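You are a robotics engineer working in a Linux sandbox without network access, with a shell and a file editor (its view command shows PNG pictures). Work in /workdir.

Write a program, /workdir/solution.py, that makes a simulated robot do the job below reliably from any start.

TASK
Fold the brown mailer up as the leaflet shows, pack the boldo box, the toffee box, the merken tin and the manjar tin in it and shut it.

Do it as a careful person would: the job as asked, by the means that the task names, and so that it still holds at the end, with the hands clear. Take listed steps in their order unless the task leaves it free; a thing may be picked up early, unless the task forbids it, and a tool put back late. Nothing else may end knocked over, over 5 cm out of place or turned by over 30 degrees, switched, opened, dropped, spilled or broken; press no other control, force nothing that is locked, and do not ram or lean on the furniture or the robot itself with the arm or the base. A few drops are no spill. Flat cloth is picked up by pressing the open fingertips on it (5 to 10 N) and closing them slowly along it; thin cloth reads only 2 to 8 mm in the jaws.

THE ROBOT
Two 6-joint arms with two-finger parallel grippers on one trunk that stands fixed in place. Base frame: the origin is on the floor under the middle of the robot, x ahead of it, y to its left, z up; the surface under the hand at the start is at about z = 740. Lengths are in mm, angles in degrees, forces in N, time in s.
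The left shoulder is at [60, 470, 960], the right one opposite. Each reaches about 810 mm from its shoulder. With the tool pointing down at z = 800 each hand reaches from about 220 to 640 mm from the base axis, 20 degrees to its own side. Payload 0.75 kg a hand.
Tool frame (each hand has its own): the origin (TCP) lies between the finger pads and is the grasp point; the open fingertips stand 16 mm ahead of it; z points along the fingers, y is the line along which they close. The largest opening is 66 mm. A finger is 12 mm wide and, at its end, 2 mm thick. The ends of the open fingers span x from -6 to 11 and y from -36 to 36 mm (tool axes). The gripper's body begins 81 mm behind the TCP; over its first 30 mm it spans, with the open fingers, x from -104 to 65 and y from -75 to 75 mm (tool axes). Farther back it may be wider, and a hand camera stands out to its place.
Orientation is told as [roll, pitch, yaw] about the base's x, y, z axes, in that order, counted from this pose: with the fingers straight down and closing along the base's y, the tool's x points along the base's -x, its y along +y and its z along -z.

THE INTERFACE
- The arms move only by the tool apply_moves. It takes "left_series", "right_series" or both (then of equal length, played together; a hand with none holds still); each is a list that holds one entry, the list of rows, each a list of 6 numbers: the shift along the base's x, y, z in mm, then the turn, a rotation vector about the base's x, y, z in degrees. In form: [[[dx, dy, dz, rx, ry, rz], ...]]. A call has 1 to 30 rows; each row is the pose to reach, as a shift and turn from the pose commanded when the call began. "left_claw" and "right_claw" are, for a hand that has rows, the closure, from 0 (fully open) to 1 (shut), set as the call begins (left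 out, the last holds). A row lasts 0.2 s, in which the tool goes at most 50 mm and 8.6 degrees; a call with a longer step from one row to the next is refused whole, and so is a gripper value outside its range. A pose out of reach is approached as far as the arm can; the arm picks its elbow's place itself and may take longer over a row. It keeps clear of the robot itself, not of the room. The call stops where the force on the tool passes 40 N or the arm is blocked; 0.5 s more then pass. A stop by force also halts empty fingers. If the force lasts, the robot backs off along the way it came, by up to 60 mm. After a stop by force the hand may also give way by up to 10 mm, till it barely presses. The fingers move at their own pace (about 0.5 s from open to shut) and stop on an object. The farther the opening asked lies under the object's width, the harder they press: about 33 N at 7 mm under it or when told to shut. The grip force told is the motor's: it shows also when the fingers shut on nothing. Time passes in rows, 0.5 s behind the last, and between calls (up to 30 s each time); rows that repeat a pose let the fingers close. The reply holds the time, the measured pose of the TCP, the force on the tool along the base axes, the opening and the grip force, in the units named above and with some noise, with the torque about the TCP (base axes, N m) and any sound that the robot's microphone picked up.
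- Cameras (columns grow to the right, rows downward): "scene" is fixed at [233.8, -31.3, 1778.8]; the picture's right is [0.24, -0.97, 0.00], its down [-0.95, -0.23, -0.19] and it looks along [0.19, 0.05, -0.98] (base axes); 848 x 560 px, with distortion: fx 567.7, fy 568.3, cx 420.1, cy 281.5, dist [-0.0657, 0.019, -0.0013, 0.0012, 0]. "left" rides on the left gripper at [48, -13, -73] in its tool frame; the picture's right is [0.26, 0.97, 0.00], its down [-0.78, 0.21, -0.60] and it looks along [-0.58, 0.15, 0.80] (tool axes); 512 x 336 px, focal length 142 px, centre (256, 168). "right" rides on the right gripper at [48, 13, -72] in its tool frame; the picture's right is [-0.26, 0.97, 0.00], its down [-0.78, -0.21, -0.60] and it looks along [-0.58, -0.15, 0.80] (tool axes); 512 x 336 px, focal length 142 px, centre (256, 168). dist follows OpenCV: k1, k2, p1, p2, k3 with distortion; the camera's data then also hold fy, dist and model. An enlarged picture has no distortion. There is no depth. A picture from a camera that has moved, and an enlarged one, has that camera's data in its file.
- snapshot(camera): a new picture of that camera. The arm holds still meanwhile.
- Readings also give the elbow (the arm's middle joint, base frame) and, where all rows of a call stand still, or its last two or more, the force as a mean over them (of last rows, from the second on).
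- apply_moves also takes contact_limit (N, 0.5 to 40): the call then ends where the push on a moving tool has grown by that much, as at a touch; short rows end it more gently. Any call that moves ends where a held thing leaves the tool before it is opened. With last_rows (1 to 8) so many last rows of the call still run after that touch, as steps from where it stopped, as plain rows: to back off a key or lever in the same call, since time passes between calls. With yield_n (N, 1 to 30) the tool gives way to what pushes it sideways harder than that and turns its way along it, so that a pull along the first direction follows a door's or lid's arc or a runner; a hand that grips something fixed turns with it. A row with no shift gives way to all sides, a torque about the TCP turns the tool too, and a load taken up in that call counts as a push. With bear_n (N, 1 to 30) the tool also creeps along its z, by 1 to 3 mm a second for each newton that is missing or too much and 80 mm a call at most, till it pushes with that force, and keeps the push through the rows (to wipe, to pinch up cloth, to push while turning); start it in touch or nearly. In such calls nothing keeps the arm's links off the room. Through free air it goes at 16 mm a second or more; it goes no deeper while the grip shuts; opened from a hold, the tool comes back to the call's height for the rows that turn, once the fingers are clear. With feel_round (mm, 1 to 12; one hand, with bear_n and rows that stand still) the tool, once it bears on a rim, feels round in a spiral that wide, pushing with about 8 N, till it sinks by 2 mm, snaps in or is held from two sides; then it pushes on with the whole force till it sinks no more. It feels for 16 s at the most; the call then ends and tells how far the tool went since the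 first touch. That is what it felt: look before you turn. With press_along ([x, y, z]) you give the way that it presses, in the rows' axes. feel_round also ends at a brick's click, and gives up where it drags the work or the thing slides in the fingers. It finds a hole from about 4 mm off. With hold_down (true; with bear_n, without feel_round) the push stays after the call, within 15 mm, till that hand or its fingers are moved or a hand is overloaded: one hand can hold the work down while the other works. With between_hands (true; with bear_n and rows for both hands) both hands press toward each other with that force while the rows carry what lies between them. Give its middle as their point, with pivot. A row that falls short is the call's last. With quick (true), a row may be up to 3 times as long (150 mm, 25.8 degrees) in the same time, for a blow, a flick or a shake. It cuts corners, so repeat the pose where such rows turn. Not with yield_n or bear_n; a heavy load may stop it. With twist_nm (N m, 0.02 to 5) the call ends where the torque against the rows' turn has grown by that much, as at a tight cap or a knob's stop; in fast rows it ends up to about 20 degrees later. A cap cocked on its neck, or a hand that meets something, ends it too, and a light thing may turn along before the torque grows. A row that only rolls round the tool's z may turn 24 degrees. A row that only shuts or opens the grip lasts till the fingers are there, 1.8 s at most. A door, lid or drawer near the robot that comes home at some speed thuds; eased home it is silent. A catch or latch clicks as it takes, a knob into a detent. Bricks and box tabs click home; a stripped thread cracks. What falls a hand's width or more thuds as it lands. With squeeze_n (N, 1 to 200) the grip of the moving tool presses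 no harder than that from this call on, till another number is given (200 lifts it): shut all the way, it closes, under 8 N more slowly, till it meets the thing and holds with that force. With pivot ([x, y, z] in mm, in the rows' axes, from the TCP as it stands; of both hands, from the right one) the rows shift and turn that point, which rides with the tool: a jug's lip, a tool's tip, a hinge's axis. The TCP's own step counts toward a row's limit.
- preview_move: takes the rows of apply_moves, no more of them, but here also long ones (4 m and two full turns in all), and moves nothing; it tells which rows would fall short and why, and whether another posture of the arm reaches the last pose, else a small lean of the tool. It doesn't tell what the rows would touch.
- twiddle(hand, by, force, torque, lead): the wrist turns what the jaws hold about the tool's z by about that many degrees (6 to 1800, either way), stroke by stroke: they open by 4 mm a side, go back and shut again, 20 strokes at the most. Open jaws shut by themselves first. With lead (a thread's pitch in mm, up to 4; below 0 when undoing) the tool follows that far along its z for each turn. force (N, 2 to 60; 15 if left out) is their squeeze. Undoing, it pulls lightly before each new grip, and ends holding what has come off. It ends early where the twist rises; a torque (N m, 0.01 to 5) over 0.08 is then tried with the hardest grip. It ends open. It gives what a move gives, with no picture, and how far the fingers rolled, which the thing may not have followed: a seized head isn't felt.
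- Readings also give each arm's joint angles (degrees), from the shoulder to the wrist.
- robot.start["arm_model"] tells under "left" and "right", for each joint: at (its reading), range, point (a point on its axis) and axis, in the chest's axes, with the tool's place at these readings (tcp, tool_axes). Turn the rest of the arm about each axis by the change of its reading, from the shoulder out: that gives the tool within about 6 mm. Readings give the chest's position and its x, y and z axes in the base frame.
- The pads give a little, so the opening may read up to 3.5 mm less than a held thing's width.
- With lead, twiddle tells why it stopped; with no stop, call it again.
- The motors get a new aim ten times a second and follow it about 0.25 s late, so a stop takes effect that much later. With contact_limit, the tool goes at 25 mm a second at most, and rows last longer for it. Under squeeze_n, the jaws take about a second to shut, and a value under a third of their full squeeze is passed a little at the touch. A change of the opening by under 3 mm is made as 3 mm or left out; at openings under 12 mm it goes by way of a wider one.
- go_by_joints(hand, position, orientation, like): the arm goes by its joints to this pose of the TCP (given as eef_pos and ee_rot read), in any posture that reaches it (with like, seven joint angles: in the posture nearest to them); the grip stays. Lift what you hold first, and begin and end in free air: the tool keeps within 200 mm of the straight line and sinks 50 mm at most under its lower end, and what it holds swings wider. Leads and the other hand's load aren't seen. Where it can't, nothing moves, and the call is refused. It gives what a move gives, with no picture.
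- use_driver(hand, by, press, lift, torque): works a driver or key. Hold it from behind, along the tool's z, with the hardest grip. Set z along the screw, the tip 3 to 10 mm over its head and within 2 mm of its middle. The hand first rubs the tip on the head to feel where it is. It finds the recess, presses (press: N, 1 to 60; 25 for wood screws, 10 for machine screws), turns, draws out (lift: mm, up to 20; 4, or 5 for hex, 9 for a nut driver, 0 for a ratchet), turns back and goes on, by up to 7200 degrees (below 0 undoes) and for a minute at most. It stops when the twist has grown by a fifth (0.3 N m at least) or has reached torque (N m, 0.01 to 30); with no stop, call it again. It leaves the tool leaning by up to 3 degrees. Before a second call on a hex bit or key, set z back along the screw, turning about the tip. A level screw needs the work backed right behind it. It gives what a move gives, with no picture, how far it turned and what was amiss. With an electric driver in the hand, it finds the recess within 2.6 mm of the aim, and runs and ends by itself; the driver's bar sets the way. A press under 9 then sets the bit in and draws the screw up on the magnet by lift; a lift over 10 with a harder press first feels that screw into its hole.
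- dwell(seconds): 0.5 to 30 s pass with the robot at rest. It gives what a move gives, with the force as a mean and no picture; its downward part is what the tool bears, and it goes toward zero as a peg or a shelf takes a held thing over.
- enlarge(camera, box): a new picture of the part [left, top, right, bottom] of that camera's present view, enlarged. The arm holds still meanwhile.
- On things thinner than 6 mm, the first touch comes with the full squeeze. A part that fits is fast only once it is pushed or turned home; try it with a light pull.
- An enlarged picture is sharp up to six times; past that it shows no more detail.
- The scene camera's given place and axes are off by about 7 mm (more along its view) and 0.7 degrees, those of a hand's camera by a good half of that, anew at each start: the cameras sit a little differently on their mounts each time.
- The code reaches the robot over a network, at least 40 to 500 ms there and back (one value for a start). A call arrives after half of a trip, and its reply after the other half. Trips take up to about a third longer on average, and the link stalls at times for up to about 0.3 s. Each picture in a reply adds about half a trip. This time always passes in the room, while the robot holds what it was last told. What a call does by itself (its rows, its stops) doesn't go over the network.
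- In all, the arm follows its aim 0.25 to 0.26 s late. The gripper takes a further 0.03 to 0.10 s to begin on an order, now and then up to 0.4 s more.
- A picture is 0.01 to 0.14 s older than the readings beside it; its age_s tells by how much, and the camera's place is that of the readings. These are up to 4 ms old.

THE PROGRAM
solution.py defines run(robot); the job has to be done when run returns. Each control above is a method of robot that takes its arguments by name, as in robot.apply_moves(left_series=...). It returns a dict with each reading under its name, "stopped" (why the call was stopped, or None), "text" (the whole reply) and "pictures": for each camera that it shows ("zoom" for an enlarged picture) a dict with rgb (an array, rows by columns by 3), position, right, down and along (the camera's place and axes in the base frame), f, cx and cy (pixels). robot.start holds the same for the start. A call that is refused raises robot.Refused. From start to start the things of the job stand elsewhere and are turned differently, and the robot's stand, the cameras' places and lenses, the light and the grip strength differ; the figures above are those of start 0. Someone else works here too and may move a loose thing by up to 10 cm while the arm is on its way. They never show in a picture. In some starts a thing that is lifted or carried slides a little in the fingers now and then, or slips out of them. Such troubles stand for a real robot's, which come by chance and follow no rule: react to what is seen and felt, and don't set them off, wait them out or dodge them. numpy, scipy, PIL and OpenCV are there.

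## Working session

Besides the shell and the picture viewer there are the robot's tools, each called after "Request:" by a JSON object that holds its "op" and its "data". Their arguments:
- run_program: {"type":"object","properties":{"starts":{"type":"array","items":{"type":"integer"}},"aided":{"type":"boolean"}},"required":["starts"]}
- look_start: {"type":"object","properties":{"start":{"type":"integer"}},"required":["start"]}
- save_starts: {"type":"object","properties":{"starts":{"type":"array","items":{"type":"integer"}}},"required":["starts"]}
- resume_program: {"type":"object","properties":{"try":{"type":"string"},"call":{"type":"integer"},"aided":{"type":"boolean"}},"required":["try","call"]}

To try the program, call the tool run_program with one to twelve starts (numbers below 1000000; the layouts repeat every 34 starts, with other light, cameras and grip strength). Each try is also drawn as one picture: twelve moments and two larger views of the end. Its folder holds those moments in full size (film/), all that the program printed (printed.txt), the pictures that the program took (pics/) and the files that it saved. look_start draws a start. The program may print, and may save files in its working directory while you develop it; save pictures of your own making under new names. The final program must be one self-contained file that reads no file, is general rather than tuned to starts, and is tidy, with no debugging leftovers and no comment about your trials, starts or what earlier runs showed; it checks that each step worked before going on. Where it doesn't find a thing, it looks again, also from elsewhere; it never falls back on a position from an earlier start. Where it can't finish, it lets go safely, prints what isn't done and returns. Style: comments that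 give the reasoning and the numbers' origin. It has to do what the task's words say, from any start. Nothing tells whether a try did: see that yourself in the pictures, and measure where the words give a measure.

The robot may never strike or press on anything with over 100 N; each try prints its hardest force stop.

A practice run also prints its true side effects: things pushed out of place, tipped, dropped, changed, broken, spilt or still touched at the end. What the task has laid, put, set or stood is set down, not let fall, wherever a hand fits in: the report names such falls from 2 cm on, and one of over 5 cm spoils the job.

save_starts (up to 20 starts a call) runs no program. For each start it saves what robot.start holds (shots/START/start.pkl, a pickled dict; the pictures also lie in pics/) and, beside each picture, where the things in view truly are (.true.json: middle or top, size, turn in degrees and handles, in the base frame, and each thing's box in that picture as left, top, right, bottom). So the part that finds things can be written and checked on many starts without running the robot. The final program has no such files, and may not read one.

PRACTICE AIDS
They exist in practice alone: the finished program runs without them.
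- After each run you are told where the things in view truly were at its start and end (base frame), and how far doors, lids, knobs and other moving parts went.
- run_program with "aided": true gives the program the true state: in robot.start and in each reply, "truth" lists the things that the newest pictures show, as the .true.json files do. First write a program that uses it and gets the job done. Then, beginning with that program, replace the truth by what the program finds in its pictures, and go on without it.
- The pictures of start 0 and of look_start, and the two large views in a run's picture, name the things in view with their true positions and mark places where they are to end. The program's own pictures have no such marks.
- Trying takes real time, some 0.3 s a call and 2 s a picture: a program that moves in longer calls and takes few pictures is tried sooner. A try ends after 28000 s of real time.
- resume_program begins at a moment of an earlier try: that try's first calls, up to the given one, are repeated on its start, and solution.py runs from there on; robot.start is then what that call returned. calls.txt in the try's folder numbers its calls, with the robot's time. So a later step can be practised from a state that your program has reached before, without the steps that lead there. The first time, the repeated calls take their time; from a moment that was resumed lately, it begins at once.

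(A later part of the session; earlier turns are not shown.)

```bash
cd /workdir; wc -l src/*.py; cat src/p1_base.py src/p2_model.py
```

```text
  369 src/p1_base.py
  164 src/p2_model.py
  283 src/p3_vision.py
   81 src/p4_eyes.py
  789 src/p5_job.py
 1686 total
import re

import cv2
import numpy as np
from scipy.ndimage import map_coordinates
from scipy.spatial.transform import Rotation

X, Y, Z = np.eye(3)
DOWN = np.diag([-1.0, 1, -1])       # tool axes with the fingers straight down, closing along y
TIP = np.array([2.5, 0, 16.0])      # midway between the fingertips, in tool axes
TABLE = 740.0
OPEN = 66.0
HANDS = ('left', 'right')
SIDE = {'left': 1, 'right': -1}
HAND = {1: 'left', -1: 'right'}
NO_OFFSET = (np.zeros(3), np.eye(3))


class Failed(Exception):
    """A step could not be done; the text says which."""


def vec(*a):
    return np.array(a, float)


def unit(v):
    return v / np.linalg.norm(v)


def rot(axis, deg=1.0):
    """Rotation matrix of the rotation vector axis * deg (degrees)."""
    x, y, z = np.radians(np.asarray(axis, float) * deg)
    a = (x * x + y * y + z * z) ** 0.5 + 1e-12
    k = np.array([[0, -z, y], [z, 0, -x], [-y, x, 0]]) / a
    return np.eye(3) + np.sin(a) * k + (1 - np.cos(a)) * k @ k


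def rvec(R):
    return np.degrees(Rotation.from_matrix(R).as_rotvec())


def cross(a, b):
    return a[..., [1, 2, 0]] * b[..., [2, 0, 1]] - a[..., [2, 0, 1]] * b[..., [1, 2, 0]]


def refine(misses, x, prior, spread, tolerances):
    """Gauss-Newton steps on misses (in units of their noise), with x held near its prior. Each step
    discounts the misses beyond its tolerance. Returns x and its remaining spread."""
    for tolerance in tolerances:
        r = misses(x)
        J = np.column_stack([(misses(x + 0.01 * step) - r) / 0.01 for step in np.diag(spread)])
        weight = 1 / (1 + (r / tolerance) ** 2)
        inverse = np.linalg.inv(J.T @ (weight[:, None] * J) + np.eye(len(x)))
        x = x - spread * (inverse @ (J.T @ (weight * r) + (x - prior) / spread))
    return x, spread * np.sqrt(np.diag(inverse))


def tool(azimuth, tilt, spin=0.0):
    """Tool axes with the fingers tilted from straight down toward the azimuth, then spun about
    themselves. With no spin the jaws close sideways, at +-90 in the plane of the tilt."""
    return rot(Z, azimuth) @ rot(Y, -tilt) @ DOWN @ rot(Z, spin)


def given_pose(picture):
    """A camera's place and its axes (right, down, along) as the robot tells them."""
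    axes = np.column_stack([picture['right'], picture['down'], picture['along']])
    return np.array(picture['position'], float), Rotation.from_matrix(axes).as_matrix()


# ---------------------------------------------------------------- the arms

class Arm:
    """One arm: where its tool truly is for given readings, and what to command to get there."""

    JOINTS = [0, 1, 3, 4, 5, 6]     # the third of the seven listed joints is a dummy
    # Corrections to the readings, with their expected size: joint zeros (deg), give under
    # gravity (deg per N m), the hand camera's seat (mm, deg) and the arm's foot (mm, deg).
    PRIOR = np.r_[np.zeros(6), 0, 0.25, 0.2, 0, 0, np.zeros(12)]
    SPREAD = np.r_[1, 1, 1, 3, 3, 3, 0.1, 0.2, 0.3, 0.3, 0.3, 3, 3, 3, 0.4, 0.4, 0.4, 10, 10, 10, 0.6, 0.6, 0.6]
    GIVE = vec(0.7, 0.16, 0.14, 0.85, 0.35, 2.0)     # of the joints' servos, degrees per N m

    def __init__(self, hand, start):
        model = start['arm_model'][hand]
        chest = np.array(start['chest position'], float)
        self.hand = hand
        self.zero = np.array(model['at'])[self.JOINTS]
        self.range = np.array(model['range'])[self.JOINTS]
        self.points = np.array(model['point'])[self.JOINTS] + chest
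        self.axes = np.array([unit(a) for a in np.array(model['axis'])[self.JOINTS]])
        self.tcp = np.array(model['tcp']) + chest
        self.tcp_axes = Rotation.from_matrix(np.array(model['tool_axes']).T).as_matrix()
        self.wrist = self.tcp_axes.T @ (self.tcp - self.points[4]) + TIP     # from the wrist to the tip
        self.fix = self.PRIOR.copy()
        self.parked = self.solve(self.chain, vec(350, 320 * SIDE[hand], 910), DOWN, self.zero)
        self.read(start)
        self.restart()

    def chain(self, q):
        """Tip, tool axes, Jacobian (per degree) and gravity torques at joint angles q."""
        R, t, A, P = np.eye(3), np.zeros(3), np.zeros((6, 3)), np.zeros((6, 3))
        for i in range(6):
            A[i], P[i] = R @ self.axes[i], R @ self.points[i] + t
            r = rot(self.axes[i], q[i] - self.zero[i])
            t, R = t + R @ (self.points[i] - r @ self.points[i]), R @ r
        tcp, R = R @ self.tcp + t, R @ self.tcp_axes
        tip = tcp + R @ TIP
        # Link masses (kg) and their middles, estimated for an arm of this size.
        mass = vec(0, 0.8, 0.35, 0.4, 0.15, 0.65)
        middle = np.array([P[0], 0.3 * P[1] + 0.7 * P[2], (P[2] + P[3]) / 2, (P[3] + P[4]) / 2,
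                           P[4] + 45 * R[:, 2], tcp + R @ vec(-15, 0, -105)])
        lever = np.cumsum((mass[:, None] * middle)[::-1], 0)[::-1] - np.cumsum(mass[::-1])[::-1, None] * P
        gravity = 9.81e-3 * (A * cross(lever, -Z)).sum(1)
        return tip, R, np.vstack([np.radians(cross(A, tip - P)).T, A.T]), gravity

    def true(self, q, fix=None):
        """Like chain, for where the tool truly is when the joints read q."""
        fix = self.fix if fix is None else fix
        gravity = self.chain(q)[3]
        tip, R, J, _ = self.chain(q + fix[:6] + np.r_[0, fix[6:11]] * gravity)
        foot, turn = self.points[1], rot(fix[20:23])
        return foot + turn @ (tip - foot) + fix[17:20], turn @ R, J, gravity

    @staticmethod
    def solve(model, tip, R, q):
        """Joint angles near q at which the model reaches the pose, or None."""
        for _ in range(25):
            p, Q, J, _ = model(q)
            miss = np.r_[tip - p, rvec(R @ Q.T)]
            if np.abs(miss).max() < 0.02:
                return q
            step = np.linalg.solve(J.T @ J + 1e-5 * np.eye(6), J.T @ miss)
            q = q + step * min(1, 25 / np.abs(step).max())
        return None

    def reach(self, tip, R, q, margin):
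        """Joint readings for a true pose, or None if it lies within so many degrees of a joint's stop."""
        q = self.solve(self.true, tip, R, q)
        inside = q is not None and (q > self.range[:, 0] + margin).all() and (q < self.range[:, 1] - margin).all()
        return q if inside else None

    def posture(self, tip, R, flipped):
        """Joint readings for a true pose, with the wrist bent its usual way or the other; or None."""
        wrist = tip - R @ self.wrist
        q = self.solve(self.chain, wrist + DOWN @ self.wrist, DOWN, self.zero)
        for roll, spin in ((0, 0), (70, 0), (-70, 0), (0, 120), (140, -120), (-140, 120)):
            found = None if q is None else self.solve(self.true, tip, R, np.r_[q[:3], roll, 50, spin])
            if found is not None:
                if (found[4] < 0) != flipped:
                    found = found * (1, 1, 1, 1, -1, 1) + (0, 0, 0, 180, 0, 180)
                return self.reach(tip, R, (found + 180) % 360 - 180, 4)
        return None

    def read(self, reply):
        R = Rotation.from_euler('xyz', reply[self.hand + '_ee_rot'], degrees=True).as_matrix() @ DOWN
        self.reading = (np.array(reply[self.hand + '_eef_pos']) + R @ TIP, R)
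        joints = np.array(reply[self.hand + '_joint angles'])[self.JOINTS]
        q = self.solve(self.chain, *self.reading, joints)
        self.q = joints if q is None else q
        self.tip, self.R = self.true(self.q)[:2]
        self.force = np.array(reply[self.hand + '_contact_force'])
        self.width = reply[self.hand + '_gripper_width']

    def restart(self):
        """Take the present pose as the aim."""
        self.aim, self.push = (self.tip, self.R), np.zeros(3)
        self.aim_q, self.strain, self.drag = self.q.copy(), np.zeros(6), np.zeros(6)
        self.rebase()

    def rebase(self):
        """At the start and after a stop, the robot counts from the present pose and itself allows for the sag."""
        tip, R = self.command_for(self.q, 0, 0, NO_OFFSET)
        self.command, self.offset = self.reading, (self.reading[0] - tip, self.reading[1] @ R.T)

    def strain_for(self, q, push):
        """How far the soft joints must be commanded beyond q for the tip to push with that force."""
        return self.GIVE * (np.degrees(self.chain(q)[2][:3].T) @ push / 1000)

    def command_for(self, q, strain, drag, offset=None):
        """The pose to command so that the joints come to rest at q. Each joint stops short by its
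        friction on the side it comes from (drag, -1 to 1) and sags under gravity. The numbers
        (degrees, and degrees per N m) were fitted to readings of free moves."""
        gravity = self.chain(q)[3]
        friction = vec(0.09, 0.28 + 0.07 * abs(gravity[1]), 0.45, 0.22, 0.2, 0.18)
        tip, R = self.chain(q + strain + friction * drag - vec(0, 0.15, 0.07, 0.4, 0.25, 0) * gravity)[:2]
        shift, turn = offset or self.offset
        return tip + shift, turn @ R

    def learn(self):
        """In free air, what is left between aim and pose is an offset of the command."""
        tip, R = self.chain(self.aim_q)[:2]
        self.offset = (self.offset[0] + tip - self.reading[0], R @ self.reading[1].T @ self.offset[1])
        self.aim_q = self.q.copy()

    def seat(self, picture):
        """The hand camera's nominal place and axes, from the tip and in tool axes."""
        tip, R = self.reading
        place, axes = given_pose(picture)
        return R.T @ (place - tip), R.T @ axes

    def camera(self, q, seat, fix=None):
        """The hand camera's true place and axes."""
        fix = self.fix if fix is None else fix
        tip, R = self.true(q, fix)[:2]
        return tip + R @ (seat[0] + fix[11:14]), R @ rot(fix[14:17]) @ seat[1]

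    def calibrate(self, sights):
        """Fit the corrections to (joints, seat, measured camera pose); returns the misses in mm."""
        def misses(fix):
            poses = [(self.camera(q, seat, fix), seen) for q, seat, seen in sights]
            return np.array([np.r_[p - seen[0], 3 * rvec(R @ seen[1].T)] for (p, R), seen in poses])

        # A picture places the camera to about 0.4 mm; one degree counts as 3 mm.
        self.correct(refine(lambda f: misses(f).ravel() / 0.4, self.fix, self.PRIOR, self.SPREAD, (30, 4, 2.5, 2.5))[0])
        return np.linalg.norm(misses(self.fix), axis=1)

    def correct(self, fix):
        self.fix = fix
        self.tip, self.R = self.true(self.q)[:2]
        self.aim = self.true(self.aim_q)[:2]


class Rig:
    """Moves the fingertips along paths given in true coordinates."""

    def __init__(self, robot):
        self.robot = robot
        self.arm = {h: Arm(h, robot.start) for h in HANDS}
        self.clicks = 0

    def take(self, reply):
        if 'left_eef_pos' in reply:
            for arm in self.arm.values():
                arm.read(reply)
        self.clicks += sum(line.count('click') for line in reply['text'].split('\n') if line.startswith('heard'))
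        return reply

    def plan(self, ways, speed):
        """Rows for each hand. A way point is (tip, axes) or (tip, axes, force to push with);
        None keeps the tip or the axes as they are."""
        last = {h: (a.aim, a.push, a.aim_q, a.strain, a.drag) for h, a in self.arm.items() if h in ways}
        rows = {h: [] for h in ways}
        for i in range(max(len(w) for w in ways.values())):
            legs = {}
            for h, way in ways.items():
                (p0, R0), f0 = last[h][:2]
                p1, R1, f1 = (*way[min(i, len(way) - 1)], np.zeros(3))[:3]
                legs[h] = (np.zeros(3) if p1 is None else p1 - p0, np.zeros(3) if R1 is None else rvec(R1 @ R0.T), f1 - f0)
            # A row lasts 0.2 s; 6.5 degrees leave room under the limit of 8.6 for friction's share.
            count = max(max(np.linalg.norm(leg, axis=1) / (0.2 * speed, 6.5, 5)) for leg in legs.values())
            count = max(1, int(np.ceil(count - 1e-6)))
            for h, (shift, turn, rise) in legs.items():
                for _ in range(count):
                    (p, R), push, q0, strain0, drag = last[h]
                    pose, push = (p + shift / count, rot(turn, 1 / count) @ R), push + rise / count
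                    q = self.arm[h].reach(*pose, q0, 1)
                    if q is None:
                        raise Failed(f'the {h} hand cannot reach {np.round(pose[0])}')
                    strain = self.arm[h].strain_for(q, push)
                    last[h] = (pose, push, q, strain, np.clip(drag + (q + strain - q0 - strain0) / 0.04, -1, 1))
                    rows[h].append(last[h])
        return rows

    def move(self, ways, speed=100, jaws=None, hold=0, free=False, carrying=False, **options):
        """Play way points of one or both hands, and then hold rows more. jaws is the opening in mm for
        the first hand, or a dict; free says that the move ends touching nothing, so that its miss can
        be learned from."""
        rows = {h: r + r[-1:] * hold for h, r in self.plan(ways, speed).items()}
        jaws = {} if jaws is None else jaws if isinstance(jaws, dict) else {next(iter(ways)): jaws}
        options |= {h + '_claw': float(np.clip(1 - width / OPEN, 0, 1)) for h, width in jaws.items()}
        for _ in range(40):
            steps = self.commands(rows)
            for h, step in steps.items():
                tip, R = self.arm[h].command
                options[h + '_series'] = [[np.r_[p - Q @ TIP - tip + R @ TIP, rvec(Q @ R.T)].tolist() for _, (p, Q) in step[:30]]]
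            reply = self.take(self.robot.apply_moves(**options))
            stop = reply['stopped']
            if stop and (carrying or 'left the tool' not in stop):
                for arm in self.arm.values():
                    arm.restart()
                raise Failed(f'the move was stopped: {stop}')
            # Card that gives way between the fingers is told as a lost load; the move then goes on.
            row = re.search(r'in row (\d+)', reply['text']) if stop else None
            done = max(1, int(row[1]) - 1) if row else 30
            for h, step in steps.items():
                arm = self.arm[h]
                (arm.aim, arm.push, arm.aim_q, arm.strain, arm.drag), arm.command = step[:done][-1]
                if f'{h} hand out of reach' in reply['text']:
                    if np.linalg.norm(arm.tip - arm.aim[0]) > 40:
                        arm.restart()
                        raise Failed(f'the {h} hand was kept from its way')
                    free = False
                    arm.rebase()
            rows = {h: [row for row, _ in step[done:]] for h, step in steps.items()}
            rest = len(next(iter(rows.values())))
            if stop:        # a stop takes the push off both hands
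                for h, arm in self.arm.items():
                    rows[h] = rows.get(h) or [(arm.aim, arm.push, arm.aim_q, arm.strain, arm.drag)] * max(rest, 1)
                    arm.rebase()
            elif not rest:
                break
        for h in ways if free else ():
            self.arm[h].learn()

    def commands(self, rows):
        """Each row with its command. Rows that the corrections make longer than 50 mm or 8.6 degrees are split."""
        steps = {h: [(row, self.arm[h].command_for(*row[2:])) for row in r] for h, r in rows.items()}
        out = {h: [] for h in steps}
        last = {h: self.arm[h].command for h in steps}
        for both in zip(*steps.values()):
            legs = {h: (p - last[h][0], rvec(R @ last[h][1].T)) for h, (_, (p, R)) in zip(steps, both)}
            parts = 1 + int(max(max(np.linalg.norm(d) / 46, np.linalg.norm(w) / 8.4) for d, w in legs.values()))
            for h, (row, command) in zip(steps, both):
                out[h] += [(row, (last[h][0] + legs[h][0] * k / parts, rot(legs[h][1], k / parts) @ last[h][1]))
                           for k in range(1, parts + 1)]
                last[h] = command
        return out

    def swing(self, hand, q, halvings=3):
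        """Go by the joints to the angles q, through free air; a way that is refused as too wide is halved."""
        arm = self.arm[hand]
        if np.abs(q - arm.aim_q).max() < 3:
            return
        tip, R = arm.command_for(q, 0, 0, NO_OFFSET)
        angles = Rotation.from_matrix(R @ DOWN).as_euler('xyz', degrees=True)
        try:
            reply = self.take(self.robot.go_by_joints(hand=hand, position=(tip - R @ TIP).tolist(),
                                                      orientation=angles.tolist(), like=np.insert(q, 2, 0).tolist()))
        except self.robot.Refused:
            if not halvings:
                raise Failed(f'the {hand} arm finds no way to {np.round(tip)}')
            half = (arm.aim_q + q) / 2
            half[4] = np.copysign(max(abs(half[4]), 12), half[4])       # a straight wrist has no clear posture
            self.swing(hand, half, halvings - 1)
            return self.swing(hand, q, halvings - 1)
        arm.restart()
        if reply['stopped']:
            raise Failed(f'the {hand} arm was stopped on its way')
        arm.command, arm.offset, arm.aim, arm.aim_q = (tip, R), NO_OFFSET, arm.true(q)[:2], q

    def park(self, hand):
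        """Take the hand up and aside, out of the other's way and of the scene camera's view."""
        arm = self.arm[hand]
        self.swing(hand, np.r_[arm.parked[:3], arm.aim_q[3:]])

    def travel(self, hand, tip, R, flipped=False):
        """Bring the hand to a pose in free air. The wrist is turned round at the parking place."""
        arm = self.arm[hand]
        q = arm.posture(tip, R, flipped)
        if q is None:
            raise Failed(f'the {hand} hand cannot reach {np.round(tip)}')
        if np.abs(q - arm.aim_q)[3:].max() > 45:
            self.park(hand)
            self.swing(hand, np.r_[arm.parked[:3], q[3:]])
        self.swing(hand, q)

    def settle(self, hand, within=0.8):
        """Repeat the last aim in free air till the tip is that close to it."""
        for _ in range(3):
            if np.linalg.norm(self.arm[hand].tip - self.arm[hand].aim[0]) > within:
                self.move({hand: [(None, None)]}, free=True)

    def approach(self, hand, way, jaws, flipped=False):
        """Come to the end of a way through free air, by the joints to its beginning."""
        self.travel(hand, *way[0][:2], flipped)
        self.move({hand: way}, 150, jaws, free=True, squeeze_n=200)

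    def wait(self, seconds):
        self.take(self.robot.dwell(seconds=seconds))

# ---------------------------------------------------------------- the mailer

# Flat blank, measured in enlarged pictures: u runs from the floor's middle toward the lid, v to the
# left, w up from the card's middle plane. A panel: its parent, a point and the direction of its
# crease (a positive turn folds it up), and its outline; the left half is given, the right mirrored.
CARD = 2.8
FRONT, LID, TUCK, TUCK_END = 56.5, 115.4, 225.0, 276.5          # creases along u
WING, EAR, OUTER, TOP, INNER, INNER_END = 91.8, 99.8, 103.4, 162.3, 169.0, 224.5    # along v
FRONT_END = 114.0
ACROSS = {
    'floor': (None, None, None, [(FRONT, OUTER), (-FRONT, OUTER)]),
    'front': ('floor', (-FRONT, 0), Y, [(-FRONT, EAR), (-FRONT_END, EAR), (-FRONT_END, 11), (-106, 7), (-104, 0)]),
    'back': ('floor', (FRONT, 0), -Y, [(LID, EAR), (FRONT, EAR)]),
    'lid': ('back', (LID, 0), -Y, [(TUCK, WING), (LID, WING)]),
    'tuck': ('lid', (TUCK, 0), -Y, [(TUCK_END, 66), (274.9, 74), (270.3, 80.8), (263.5, 85.4), (255.5, 87), (TUCK, 87)]),
}
SIDEWAYS = {
    'front ear': ('front', (0, EAR), X, [(-59.5, EAR), (-59.5, 146.5), (-64, 151), (-97, 151), (-111, 127), (-112.5, EAR)]),
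    'back ear': ('back', (0, EAR), X, [(112.5, EAR), (111, 127), (97, 151), (64, 151), (59.5, 146.5), (59.5, EAR)]),
    'outer': ('floor', (0, OUTER), X, [(57.5, OUTER), (57.5, TOP), (-57.5, TOP), (-57.5, OUTER)]),
    'top': ('outer', (0, TOP), X, [(53.5, TOP), (53.5, INNER), (-53.5, INNER), (-53.5, TOP)]),
    'inner': ('top', (0, INNER), X, [(53.2, INNER), (50, INNER_END), (-50, INNER_END), (-53.2, INNER)]),
    'wing': ('lid', (0, WING), X, [(218, WING), (200, 141), (164, 141), (141, 127), (129.5, 116.5), (122, 107), (116.5, WING)]),
}


def all_panels():
    panels = {}
    for name, (parent, point, axis, half) in ACROSS.items():
        panels[name] = (parent, point, axis, np.array(half + [(u, -v) for u, v in half[::-1] if v]))
    for hand, s in SIDE.items():
        for name, (parent, point, axis, outline) in SIDEWAYS.items():
            parent = parent if parent in ACROSS else f'{hand} {parent}'
            panels[f'{hand} {name}'] = (parent, (0, s * point[1]), s * axis, np.array(outline[::s]) * (1, s))
    return panels


def rim(step=5):
    """Points along the panels' outlines: their panels' numbers, and for each its (u, v) with those
    1 mm inward and 1 mm along."""
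    numbers, points = [], []
    for number, (_, _, _, outline) in enumerate(PANELS.values()):
        for a, b in zip(outline, np.roll(outline, -1, 0)):
            count, (du, dv) = int(np.linalg.norm(b - a) / step), unit(b - a)
            numbers += [number] * count
            points += [a + (b - a) * (k + 0.5) / count + [(0, 0), (-dv, du), (du, dv)] for k in range(count)]
    return np.array(numbers), np.array(points)


def panel_map():
    """The panels' numbers on a 1 mm grid of (u + 300, v + 300); -1 is no card."""
    grid = np.full((600, 600), -1, np.int16)
    for number, (_, _, _, outline) in enumerate(PANELS.values()):
        cv2.fillPoly(grid, [np.int32(16 * (outline[:, ::-1] + 300))], number, shift=4)
    return grid


PANELS = all_panels()
RIM_PANEL, RIM = rim()
PANEL_MAP = panel_map()
CORNER_SPLITS = np.cumsum([len(panel[3]) for panel in PANELS.values()])[:-1]


class Mailer:
    """Where the mailer lies and how far each crease is folded."""

    def __init__(self, origin, yaw, folds=None):
        self.origin, self.yaw = np.array(origin, float), yaw       # the table under the floor's middle
        self.folds = {name: 0.0 for name in PANELS if name != 'floor'} | (folds or {})
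        self.frames = {}

    def but(self, folds):
        return Mailer(self.origin, self.yaw, self.folds | folds)

    def moved(self, x, y, turn):
        return Mailer(self.origin + (x, y, 0), self.yaw + turn, self.folds)

    def at(self, u, v, z=0.0):
        """A point given in the mailer's own axes, z above the table."""
        return self.origin + rot(Z, self.yaw) @ vec(u, v, z)

    def along(self, u, v, z=0.0):
        return rot(Z, self.yaw) @ vec(u, v, z)

    def own(self, point):
        return rot(Z, -self.yaw) @ (point - self.origin)

    def frame(self, name):
        """Turn and shift that take a panel's flat (u, v, w) to the base frame."""
        if name not in self.frames:
            parent, point, axis, _ = PANELS[name]
            if parent is None:
                self.frames[name] = rot(Z, self.yaw), self.origin + CARD / 2 * Z
            else:
                R, t = self.frame(parent)
                turn, point = rot(axis, self.folds[name]), vec(*point, 0)
                self.frames[name] = R @ turn, t + R @ (point - turn @ point)
        return self.frames[name]

    def on(self, name, u, v, w=0.0):
        R, t = self.frame(name)
        return R @ vec(u, v, w) + t

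    def corners(self):
        return np.vstack([panel[3] @ self.frame(name)[0].T[:2] + self.frame(name)[1] for name, panel in PANELS.items()])

    def outline(self, eye):
        """For each rim point, on the face that is turned to the eye: itself, and the points 1 mm
        inward and 1 mm along the rim."""
        R, t = (np.array(a)[RIM_PANEL] for a in zip(*map(self.frame, PANELS)))
        face = np.sign(((eye - t) * R[:, :, 2]).sum(1))
        return RIM @ R[:, :, :2].transpose(0, 2, 1) + (t + CARD / 2 * face[:, None] * R[:, :, 2])[:, None]

    def first_hit(self, eye, points):
        """How far in front of each point the card is first met from the eye (below 0: behind it),
        and the normal of the panel that is met."""
        length = np.linalg.norm(points - eye, axis=1)
        ahead, normals = np.full(len(points), -1e3), np.zeros_like(points)
        for number, name in enumerate(PANELS):
            R, t = self.frame(name)
            start, rays = (eye - t) @ R, (points - eye) @ R
            share = (np.copysign(CARD / 2, start[2]) - start[2]) / (rays[:, 2] + 1e-9)
            cell = np.clip(start[:2] + share[:, None] * rays[:, :2] + 300.5, 0, 599).astype(int)
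            hit = (PANEL_MAP[cell[:, 0], cell[:, 1]] == number) & (share > 0) & ((1 - share) * length > ahead)
            ahead[hit], normals[hit] = ((1 - share) * length)[hit], R[:, 2] * np.sign(start[2])
        return ahead, normals

    def shows(self, eye):
        """Which rim points show as an edge: those that are not hidden or seen edge-on, and beyond
        which no card goes on in about the same plane."""
        points, inward, _ = self.outline(eye).transpose(1, 0, 2)
        ahead, normals = self.first_hit(eye, points + 2 * (inward - points))
        beyond, others = self.first_hit(eye, points - 4.5 * (inward - points))
        flush = (np.abs(beyond) < 8) & ((normals * others).sum(1) > 0.85)
        slant = (normals * (eye - points)).sum(1) / np.linalg.norm(eye - points, axis=1)
        return (np.abs(ahead) < 1) & (beyond < 12) & ~flush & (slant > 0.12)


# ---------------------------------------------------------------- the goods

# Length, width and height; the tins are round.
GOODS = {'toffee box': (66, 40, 22), 'boldo box': (70, 42, 30), 'manjar tin': (50, 50, 30), 'merken tin': (42, 42, 30)}


class Good:
    """A box or tin: its middle, the way its length points, and which of its three sizes
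    now are its length, width and height (it may have tumbled)."""

    def __init__(self, name, centre, yaw, order=(0, 1, 2)):
        self.name, self.centre, self.yaw, self.order = name, np.array(centre, float), yaw, order
        self.length, self.width, self.height = (GOODS[name][k] for k in order)
        self.round = 'tin' in name and order[2] == 2

    def shape(self):
        """Points that span it, from its middle and in its own axes."""
        if 'tin' in self.name:
            points = [(np.cos(a), np.sin(a), z) for a in np.radians(np.arange(0, 360, 15)) for z in (-1, 1)]
        else:
            points = [(x, y, z) for x in (-1, 1) for y in (-1, 1) for z in (-1, 1)]
        return (np.array(points) * GOODS[self.name] / 2)[:, self.order]

    def points(self):
        return self.centre + self.shape() @ rot(Z, self.yaw).T
```

```bash
cd /workdir; sed -n 1,420p src/p5_job.py
```

```text
# ---------------------------------------------------------------- the job

# Where the floor's middle has to lie (x, y, turn, tolerance) for the arms to reach the work without
# meeting the robot's base: for the back wall, the front wall, the ears and side walls, and the lid.
FOR_BACK, FOR_FRONT, FOR_SIDES, FOR_LID = (308, 30, -2, 13), (385, 15, -9, 13), (390, 0, 0, 9), (407, 0, 0, 8)
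# The goods wait within these bounds of x and of y to their side; the hands never come low there.
WAITING = (450, 570), (365, 485)
# The fingers need 18 mm beside a side wall, which leaves the goods little room. So each is lowered where
# there is room all round (u, v) and then slid on (u, v), the boldo box pushing the toffee box to the end.
# The last number is how far the hand leans toward the robot to clear the lid.
PACKING = {'toffee box': ((0, 38), (0, 38), 10), 'boldo box': ((0, -20), (0, 12), 10),
           'manjar tin': ((10, -46), (27, -46), 25), 'merken tin': ((-27, -45), (-25, -45), 0)}
WALL = {1: 'back', -1: 'front'}
SET_TIME = 29       # a crease keeps 0.6 of its widest fold when held this long, and 0.5 if let go at once


def finger(point, R, width, toward):
    """The tip that puts the end of one finger, the one on the side toward, at the point."""
    return point - R[:, 1] * np.sign(R[:, 1] @ toward) * width / 2


def ray(out, angle):
    """The direction that rises by the angle from the level direction out."""
    return np.cos(np.radians(angle)) * out + np.sin(np.radians(angle)) * Z


def corner(R, direction):
    """How far the shut fingertips' corner (14 by 4 mm) stands out from their middle in that direction."""
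    return 7 * abs(direction @ R[:, 0]) + 2 * abs(direction @ R[:, 1])


def side_tool(m, s, tilt, lead):
    """Jaws that close across the side wall, camera to the back; the hand leans out by tilt and to the front by lead."""
    return rot(m.along(1, 0), -s * tilt) @ rot(m.along(0, 1), -lead) @ tool(m.yaw, 0, 180)


def ramp(x, points, values):
    return float(np.interp(x, points, values))


class Job:
    """In the methods, s is the side (1 left, -1 right) and e the end (1 back, -1 front)."""

    def __init__(self, robot):
        self.rig = Rig(robot)
        self.eyes = Eyes(self.rig)
        self.mailer = None
        self.goods = {}
        self.holding = False            # whether the working hand has a good
        self.earlier_clicks = 0         # those heard before the last side wall was raised
        self.working = 'left'

    def go(self, hand, way, speed=100, jaws=None, **options):
        self.working = hand
        self.rig.move({hand: way}, speed, jaws, **options)

    # ------------------------------------------------------------ looking

    def look(self, folds=None, busy=None):
        """Measure the mailer, with the hands that aren't busy parked and pointing at it. folds are
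        the changes that are expected."""
        hands = [hand for hand in HANDS if hand != busy]
        for hand in hands:
            arm = self.rig.arm[hand]
            wrist = arm.true(arm.parked)[0] - DOWN @ arm.wrist
            x, y, z = self.mailer.at(15, 0, 50) - wrist
            R = tool(np.degrees(np.arctan2(y, x)), np.degrees(np.arctan2(np.hypot(x, y), -z)), -90 * SIDE[hand])
            self.rig.park(hand)
            self.rig.swing(hand, arm.posture(wrist + R @ arm.wrist, R, False))
        self.mailer = self.eyes.measure([*hands, 'scene'], self.mailer, folds or {})

    def locate_blank(self):
        """Find the blank with the scene camera, with the arms out to the sides or else raised."""
        for x, y, z in ((250, 560, 1000), (400, 640, 900), (300, 330, 1150)):
            for hand, s in SIDE.items():
                self.rig.swing(hand, self.rig.arm[hand].posture(vec(x, s * y, z), DOWN, False))
            view = self.eyes.view('scene')
            self.mailer = find_blank(view)
            if self.mailer:
                self.eyes.scene, self.eyes.card['scene'] = view.pose, view.card
                return view
        raise Failed('the flat mailer is not to be seen')

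    def calibrate(self, thorough):
        """Calibrate the arms on the blank, in postures like those of the work."""
        # Heading, tilt and spin of the left hand, its wrist's way, the point (u, v) it aims at, and from how far.
        rough = [(-90, 0, -90, 0, 110, 110, 190), (-60, 25, -90, 0, 60, 60, 180), (-100, 35, 0, 0, 90, 100, 170),
                 (-20, 15, 0, 0, 150, 130, 150), (-90, 15, 90, 0, 100, 140, 140)]
        fine = [(-88, 45, -90, 0, 50, -20, 280), (-90, 15, 180, 0, 40, 130, 140), (-90, 0, 90, 0, 70, 100, 130),
                (-115, 48, 90, 0, 130, 90, 150), (-70, 50, 90, 0, 60, 70, 150), (-105, 60, 0, 0, 170, 30, 220),
                (-90, 22, 0, 0, 110, 20, 200), (-90, 5, -90, 0, 170, 190, 150),
                (-90, 10, 90, 1, 70, 170, 120), (-95, 50, 90, 1, 70, 90, 160), (-120, 35, 180, 1, 60, 110, 150)]
        m = self.mailer
        for hand, s in SIDE.items():
            poses = []
            for heading, tilt, spin, flipped, u, v, far in fine if thorough else rough:
                R = tool(s * heading, tilt, s * spin)
                poses.append((m.at(u, s * v) - far * R[:, 2], R, bool(flipped)))
            self.eyes.calibrate(hand, m, poses)
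        # Reach and the base's place go by the arms' readings, so the frame is shifted to agree with those.
        middle = {arm: arm.posture(vec(350, 100 * SIDE[hand], 780), DOWN, False) for hand, arm in self.rig.arm.items()}
        shift = np.mean([arm.true(q)[0] - arm.chain(q)[0] for arm, q in middle.items()], 0)[:2]
        for arm in self.rig.arm.values():
            arm.correct(arm.fix - np.r_[np.zeros(17), shift, np.zeros(4)])
        self.mailer = Mailer(m.origin - (*shift, 0), m.yaw)
        self.eyes.scene = (self.eyes.scene[0] - (*shift, 0), self.eyes.scene[1])
        self.eyes.place_scene(self.mailer)

    def until(self, what, done, step, folds, place=None, first=None, tries=4):
        """Do a step, with the mailer at its place, till it is seen to be done. folds are the changes
        expected of it; None if it has nothing to do with the mailer. first sees to what each try needs."""
        for _ in range(tries):
            if done():
                return
            if first:
                first()
            if place:
                self.bring(place)
            try:
                step()
            except Failed as trouble:
                print(f'{what}: {trouble}; looking again')
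                self.let_go()
            if folds is not None:
                self.look(folds)
        if not done():
            raise Failed(f'{what} did not work in {tries} tries')

    def fold(self, name, least, step, folds, place):
        self.until(f'folding the {name}', lambda: self.mailer.folds[name] > least, step, folds, place)

    def let_go(self):
        """Set down what is carried, take the push off both hands, open them a little and draw them
        back, the working one first."""
        for hand in sorted(HANDS, key=lambda hand: hand != self.working):
            arm = self.rig.arm[hand]
            while self.holding and arm.width > 15 and arm.aim[0][2] > max(TABLE + 8, arm.tip[2] - 6):
                self.go(hand, [(arm.aim[0] - 8 * Z, None)], 40)
            self.holding = False
            if np.abs(arm.aim_q - arm.parked)[:3].max() > 8 and arm.tip[2] < TABLE + 250 and abs(arm.tip[1]) < 520:
                self.go(hand, [(arm.tip, arm.R)], hold=2)
                self.go(hand, [(None, None)], jaws=arm.width + 16, hold=3)
                self.go(hand, [(arm.tip - 40 * arm.R[:, 2] + 50 * Z, None)], 80)
                self.rig.park(hand)

    # ------------------------------------------------------------ the goods

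    def search(self, name):
        """Look for a good with the scene camera, then with the hands' cameras from above."""
        found = self.eyes.good('scene', name)
        first = 1 if 'box' in name else -1
        for s, x, y in [(s, x, y) for s in (first, -first) for x, y in ((450, 300), (560, 330), (330, 300), (450, 130), (420, 450))]:
            if found:
                break
            R = tool(0, ramp(x, (400, 560), (0, 25)))
            self.rig.approach(HAND[s], [(vec(x, s * y, TABLE) - 250 * R[:, 2], R)], OPEN)
            found = self.eyes.good(HAND[s], name)
            self.rig.park(HAND[s])
        if not found:
            raise Failed(f'the {name} is not to be seen')
        self.goods[name] = found

    def grasp(self, good, hand, leads, yaw):
        """A pose in reach that takes the good by its width, 14 mm under its top, and the hand's heading.
        Of those that lean least, the one is taken that needs the least turn to the heading yaw (the left
        hand's; the right one's is its mirror image)."""
        arm, yaw = self.rig.arm[hand], SIDE[hand] * yaw
        tip = good.centre + (good.height / 2 - 14) * Z
        headings = yaw + np.arange(-180, 180, 20) if good.round else good.yaw + vec(0, 180)
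        for roll, lead in [(roll, lead) for roll in (0, 10, -10, 18, -18) for lead in leads]:
            for heading in sorted(headings, key=lambda a: abs((a - yaw + 180) % 360 - 180)):
                R = side_tool(Mailer(tip, heading), 1, roll, lead)
                if all(arm.posture(tip + back, R, False) is not None for back in (12 * R[:, 2], 90 * Z)):
                    return tip, R, heading
        raise Failed(f'the {good.name} lies out of reach')

    def pick(self, name, leads, yaw):
        """Take a good, after a last look from above it. Returns the hand and its heading."""
        for _ in range(6):
            good = self.goods[name]
            hand = HAND[1 if good.centre[1] > 0 else -1]
            arm = self.rig.arm[hand]
            tip, R, _ = self.grasp(good, hand, leads, yaw)
            self.rig.approach(hand, [(tip + 90 * Z, R), (tip + 70 * Z, R)], OPEN)
            seen = self.eyes.good(hand, name)
            if not seen:
                self.rig.park(hand)
                self.search(name)
                continue
            self.goods[name] = seen
            tip, Q, heading = self.grasp(seen, hand, leads, yaw)
            if np.linalg.norm(seen.centre - good.centre) > 25 or np.linalg.norm(rvec(Q @ R.T)) > 30:
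                continue
            self.go(hand, [(tip + 32 * Z, Q)], 120, free=True)
            self.go(hand, [(tip, Q)], 80)
            if np.linalg.norm(arm.tip - tip) < 7:
                self.go(hand, [(tip, Q)], jaws=0, hold=5)
                self.holding = abs(arm.width - seen.width + 1.5) < 4
                if self.holding:
                    return hand, heading
            self.go(hand, [(arm.tip, None)], jaws=OPEN, hold=3)
            self.go(hand, [(tip + 70 * Z, None)])
        raise Failed(f'the {name} could not be taken')

    def carry(self, hand, way, speed=150, **options):
        width = self.rig.arm[hand].width
        self.go(hand, way, speed, carrying=True, **options)
        if self.rig.arm[hand].width < width - 6:
            raise Failed('it has slipped out')

    def set_down(self, hand, tip, R):
        """Lower the good till it stands, open just enough to free it, and rise."""
        arm = self.rig.arm[hand]
        self.carry(hand, [(tip, R), (tip, R, -3 * Z)], 60)
        self.holding = False
        self.go(hand, [(arm.tip, None)], jaws=arm.width + 8, hold=4)
        self.go(hand, [(arm.tip + 75 * Z, R)], 120)

    def put_aside(self, name):
        """Set a good on the nearest waiting place that leaves room for the fingers (100 mm to the next
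        good). It is carried just over the others' tops."""
        hand, _ = self.pick(name, (0, 12, -12, 24, -24, 34, -34), 180)
        s, good, (tip, R) = SIDE[hand], self.goods[name], self.rig.arm[hand].aim
        others = [other.centre[:2] for other in self.goods.values() if other is not good]
        spots = [vec(x, s * y, tip[2]) for x in np.linspace(*WAITING[0], 5) for y in np.linspace(*WAITING[1], 5)]
        goal = max((p for p in spots if self.rig.arm[hand].posture(p + 75 * Z, R, False) is not None), default=spots[0],
                   key=lambda p: min(100, *np.linalg.norm(others - p[:2], axis=1)) - 0.01 * np.linalg.norm(p[:2] - (470, s * 380)))
        self.carry(hand, [(tip + 38 * Z, R), (goal + 38 * Z, R)])
        self.set_down(hand, goal, R)
        self.goods[name] = Good(name, (*goal[:2], good.centre[2]), good.yaw, good.order)
        self.rig.park(hand)

    def waits(self, name):
        x, y, _ = self.goods[name].centre
        return all(low - 5 < value < high + 5 for value, (low, high) in zip((x, abs(y)), WAITING))

    def make_room(self):
        for name in GOODS:
            if name not in self.goods:
                self.search(name)
        for name in GOODS:
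            self.until(f'putting the {name} aside', lambda: self.waits(name), lambda: self.put_aside(name), None, tries=5)

    def pack(self, name):
        """The wrist can roll only one way round to the box, so the turn is made in two halves."""
        (u, v), final, lead = PACKING[name]
        m = self.mailer
        hand, heading = self.pick(name, (lead,), 30 if self.goods[name].round else 90)
        arm, s = self.rig.arm[hand], SIDE[hand]
        tip, R = arm.aim
        half = rot(Z, (m.yaw - s * ((s * heading + 60) % 360 - 60)) / 2)
        z, Q = CARD + tip[2] - TABLE, half @ half @ R
        beside = m.at(-15, s * 185, z + 35)
        way = [(tip + 38 * Z, R), ((tip + 38 * Z + beside) / 2, half @ R), (beside, Q), (beside + 33 * Z, Q), (m.at(u, v, z + 68), Q)]
        self.carry(hand, way)
        # If it lands on something, the places round about are tried, and then others along the box.
        for du, dv in [(0, 0), (0, -7), (0, 7), (-6, 0), (6, 0)] + [(0, other - v) for other in (-46, -15, 15, 46)]:
            self.carry(hand, [(m.at(u + du, v + dv, z + 38), Q)], free=True)
            self.rig.settle(hand, 1.2)
            self.carry(hand, [(m.at(u + du, v + dv, z + 2), Q)], 50)
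            if arm.tip[2] < TABLE + z + 11:
                goal = m.at(*(final if abs(dv) < 8 else (u, v + dv)), z)
                self.carry(hand, [(goal + 2 * Z, Q)], 40)
                self.set_down(hand, goal, Q)
                return self.go(hand, [(beside + 60 * Z, Q)], 150)
            self.carry(hand, [(m.at(u + du, v + dv, z + 38), Q)])
        self.carry(hand, way[::-1])
        raise Failed('there is no room for it')

    # ------------------------------------------------------------ holding and moving the mailer

    def pin(self, s, u, v, force, tilt=20):
        """Press the floor onto the table with the shut fingertips."""
        m, hand = self.mailer, HAND[s]
        R = tool(m.yaw - 90 * s, tilt, 180)
        self.rig.approach(hand, [(m.at(u, s * (v + 30), 110), R), (m.at(u, s * v, 15), R)], 0)
        self.go(hand, [(m.at(u, s * v, CARD + corner(R, Z)), R), (None, None, -force * Z)], 60)

    def unpin(self, s):
        tip, R = self.rig.arm[HAND[s]].aim
        self.go(HAND[s], [(tip, R), (tip - 120 * R[:, 2], R)], 120)

    def hold_wall(self, s):
        """Take a finished side wall and press the box onto the table by it."""
        m, hand = self.mailer, HAND[s]
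        tip, R = m.at(-20, s * 100, 35), side_tool(m, s, 0, 0)
        self.rig.approach(hand, [(tip + 90 * Z, R), (tip + 40 * Z, R)], 30)
        self.go(hand, [(tip, R)], 80, free=True)
        self.go(hand, [(tip, R)], jaws=0, hold=4)
        self.go(hand, [(tip, R, -14 * Z)])

    def release(self, hand, jaws, way):
        """Take the push off, open, and leave along shifts from where the hand is."""
        arm = self.rig.arm[hand]
        self.go(hand, [(None, None)])
        self.go(hand, [(arm.tip, None)], jaws=jaws, hold=3)
        self.go(hand, [(arm.tip + shift, None) for shift in way])

    def drag(self, goal):
        """Slide the flat card under both hands' fingertips. They press where the hands, 150 mm wide,
        stay clear of the robot's base, which ends at x = 170."""
        m, spots = self.mailer, {}
        for hand, s in SIDE.items():
            spots[hand] = next(((u, s * v) for u, v in ((0, 178), (30, 178), (85, 128)) if min(m.at(u, s * v)[0], goal.at(u, s * v)[0]) > 282), (165, s * 80))

        def way(hand, share, z, force=0):
            k = Mailer(m.origin + share * (goal.origin - m.origin), m.yaw + share * (goal.yaw - m.yaw))
            ahead = goal.at(*spots[hand]) - m.at(*spots[hand])
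            pull = 0.35 * ahead / max(15, np.linalg.norm(ahead)) * (share > 0)     # the card's friction on the table
            return k.at(*spots[hand], z), tool(-95 * SIDE[hand], 13, 180), force * (pull - Z)

        for hand, s in SIDE.items():
            tip, R, _ = way(hand, 0, 15)
            self.rig.approach(hand, [(tip + m.along(0, 40 * s, 120), R), (tip + 50 * Z, R), (tip, R)], 0)
        self.rig.move({h: [way(h, 0, CARD + 2), way(h, 0, CARD + 2, 14)] for h in HANDS}, 50)
        felt = {h: arm.tip[2] - TABLE for h, arm in self.rig.arm.items()}      # the first calibration leaves some mm
        self.rig.move({h: [way(h, share, felt[h], 14) for share in (0, 0.1, 0.3, 0.5, 0.75, 1)] for h in HANDS}, 50)
        for _ in range(3):
            miss = {h: (way(h, 1, 0)[0] - arm.tip) * (1, 1, 0) for h, arm in self.rig.arm.items()}
            if max(np.linalg.norm(d) for d in miss.values()) < 3:
                break
            self.rig.move({h: [(arm.aim[0] + 0.8 * miss[h], None, arm.push)] for h, arm in self.rig.arm.items()}, 30)
        self.rig.move({h: [(arm.tip, None), (arm.tip + goal.along(0, 30 * SIDE[h], 90), None)] for h, arm in self.rig.arm.items()}, 80)

    def shift(self, goal):
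        """Slide the box by its front wall."""
        m, hand = self.mailer, 'right'

        def pose(k, back=0):
            R = rot(k.along(0, 1), m.folds['front'] - 90) @ rot(k.along(1, 0), 8) @ tool(k.yaw, 0, -90)
            return k.on('front', -FRONT - 30, -60) - back * R[:, 2], R

        self.rig.approach(hand, [pose(m, 90), pose(m, 40)], 24)
        self.go(hand, [pose(m)], 80, free=True)
        self.go(hand, [pose(m)], jaws=0, hold=4)
        self.go(hand, [pose(goal)], 40, free=True)
        self.rig.settle(hand)
        self.release(hand, 24, [-90 * pose(goal)[1][:, 2]])

    def bring(self, place):
        """Bring the mailer to a place; a degree counts as 3 mm. If it resists, twice the tolerance will do."""
        def miss():
            return np.abs(vec(1, 1, 3) * (vec(*self.mailer.origin[:2], self.mailer.yaw) - place[:3])).max() / place[3]

        def slide():
            goal = Mailer((*place[:2], TABLE), place[2], self.mailer.folds)
            (self.shift if goal.folds['front'] > 55 else self.drag)(goal)
            self.mailer = goal

        try:
            self.until('moving the mailer', lambda: miss() < 1, slide, {})
        except Failed:
            if miss() > 2:
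                raise

    # ------------------------------------------------------------ front and back wall

    def lift_edge(self, s, crease, length, top):
        """Crease a flat flap: one finger's pad pushes on its edge toward the crease and follows its arc to
        the angle top. The pad leans to get under the edge, and then stands up, or the edge would slide up it."""
        m, hand, out = self.mailer, HAND[s], self.mailer.along(0, s)
        arm = self.rig.arm[hand]

        def pad(angle, force=0, off=0):
            R = tool(m.yaw - 90 * s, ramp(angle, (10, 45), (8, -2)), -90 * s)
            point = crease + (length + off) * ray(out, angle) - CARD / 2 * ray(out, angle + 90)
            return finger(point, R, OPEN, out), R, -force * ray(out, angle)

        edge, R, _ = pad(0)
        self.rig.approach(hand, [(edge + 90 * Z, R), (edge + 40 * Z, R)], OPEN)
        for gap in (4.5, 8, 6):
            beside = edge + gap * out
            self.go(hand, [(beside + 10 * Z, R)], free=True)
            self.go(hand, [(beside, R), (beside, R, -5 * Z), (edge, R, -6 * Z - 5 * out)], 40, hold=2)
            # The pad sticks on the table; it slides on to the edge only while the push on the table fades.
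            self.go(hand, [(edge, R, -down * Z - 8 * out) for down in (6, 5, 4, 3, 2, 1)], 40, hold=1)
            self.go(hand, [pad(angle, 8) for angle in (0, 1, 2, 3.5, 5, 10, 15)], 40, hold=2)
            if out @ (arm.aim[0] - arm.tip) < 8:        # else the finger has slid over the card
                break
            self.go(hand, [(arm.tip + 10 * Z, R)])
        else:
            raise Failed('the finger slides off the edge')
        # No more push than the pad's friction (0.8) needs: of two creases, it would buckle the nearer one.
        self.go(hand, [pad(angle, ramp(angle, (15, 30, 50), (8, 4.5, 3))) for angle in np.linspace(20, top, 10)], 40, hold=12)
        self.go(hand, [pad(0.75 * top, 2), pad(0.5 * top, 0, 3), pad(0.38 * top, 0, 13)], 50)
        self.go(hand, [(arm.aim[0] + 70 * Z, None)])

    def lift_ear(self, e):
        """Give the left ear of a flat wall a slope, so that the jaws can take it."""
        self.pin(-1, 70 if e > 0 else -50, 60, 14)
        self.lift_edge(1, self.mailer.at(80 * e, EAR, CARD / 2), 51.2, 51)
        self.unpin(-1)

    def tilt_wall(self, e):
        """Take the sloping ear by its two edges and roll the wall up by it, as far as the table lets the
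        hand lean. The other hand then pins the floor, which the lid's weight would tip up."""
        m, arm, out, ear = self.mailer, self.rig.arm['left'], self.mailer.along(e, 0), f'left {WALL[e]} ear'
        lean, spin, v, top = (-5, 90, 124, 58) if e > 0 else (25, -90, 120, 54)
        R, crease, start = rot(m.along(1, 0), -lean) @ tool(m.yaw, 0, spin), m.at(e * FRONT, v, CARD / 2), m.folds[WALL[e]]
        near, far = ((m.on(ear, e * u, v) - crease) @ out for u in (59.5, 111))

        def pose(roll, force=0, back=0):
            turn = rot(cross(out, Z), roll)
            return crease + turn @ ((near + far) / 2 * out + (CARD / 2 + 7 * abs(R[2, 0])) * Z - back * R[:, 2]), turn @ R, -force * Z

        self.rig.approach('left', [pose(0, 0, 90)], far - near + 14)
        self.go('left', [pose(0, 0, 10)], 80, free=True)
        self.go('left', [pose(0, 0, 1)], 40)
        self.go('left', [pose(0, 0, 1)], 40, far - near - 14, hold=5, squeeze_n=20)
        if abs(arm.width - far + near) > 6:
            raise Failed('the jaws missed the ear')
        self.go('left', [pose(roll, 10) for roll in np.r_[0:10:2.5, np.linspace(10, top, 5)]], 60)
        self.pin(-1, *((15, 85) if e > 0 else (-25, 70)), 10)
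        self.rig.wait(15)
        rest = 0.55 * (start + top) - start + 8
        self.go('left', [pose(roll, 10) for roll in np.linspace(top, rest, 5)], 60)
        self.go('left', [pose(rest, 4)], 60, arm.width + 7, hold=3)
        self.go('left', [pose(rest, 0, 12)], 60)
```

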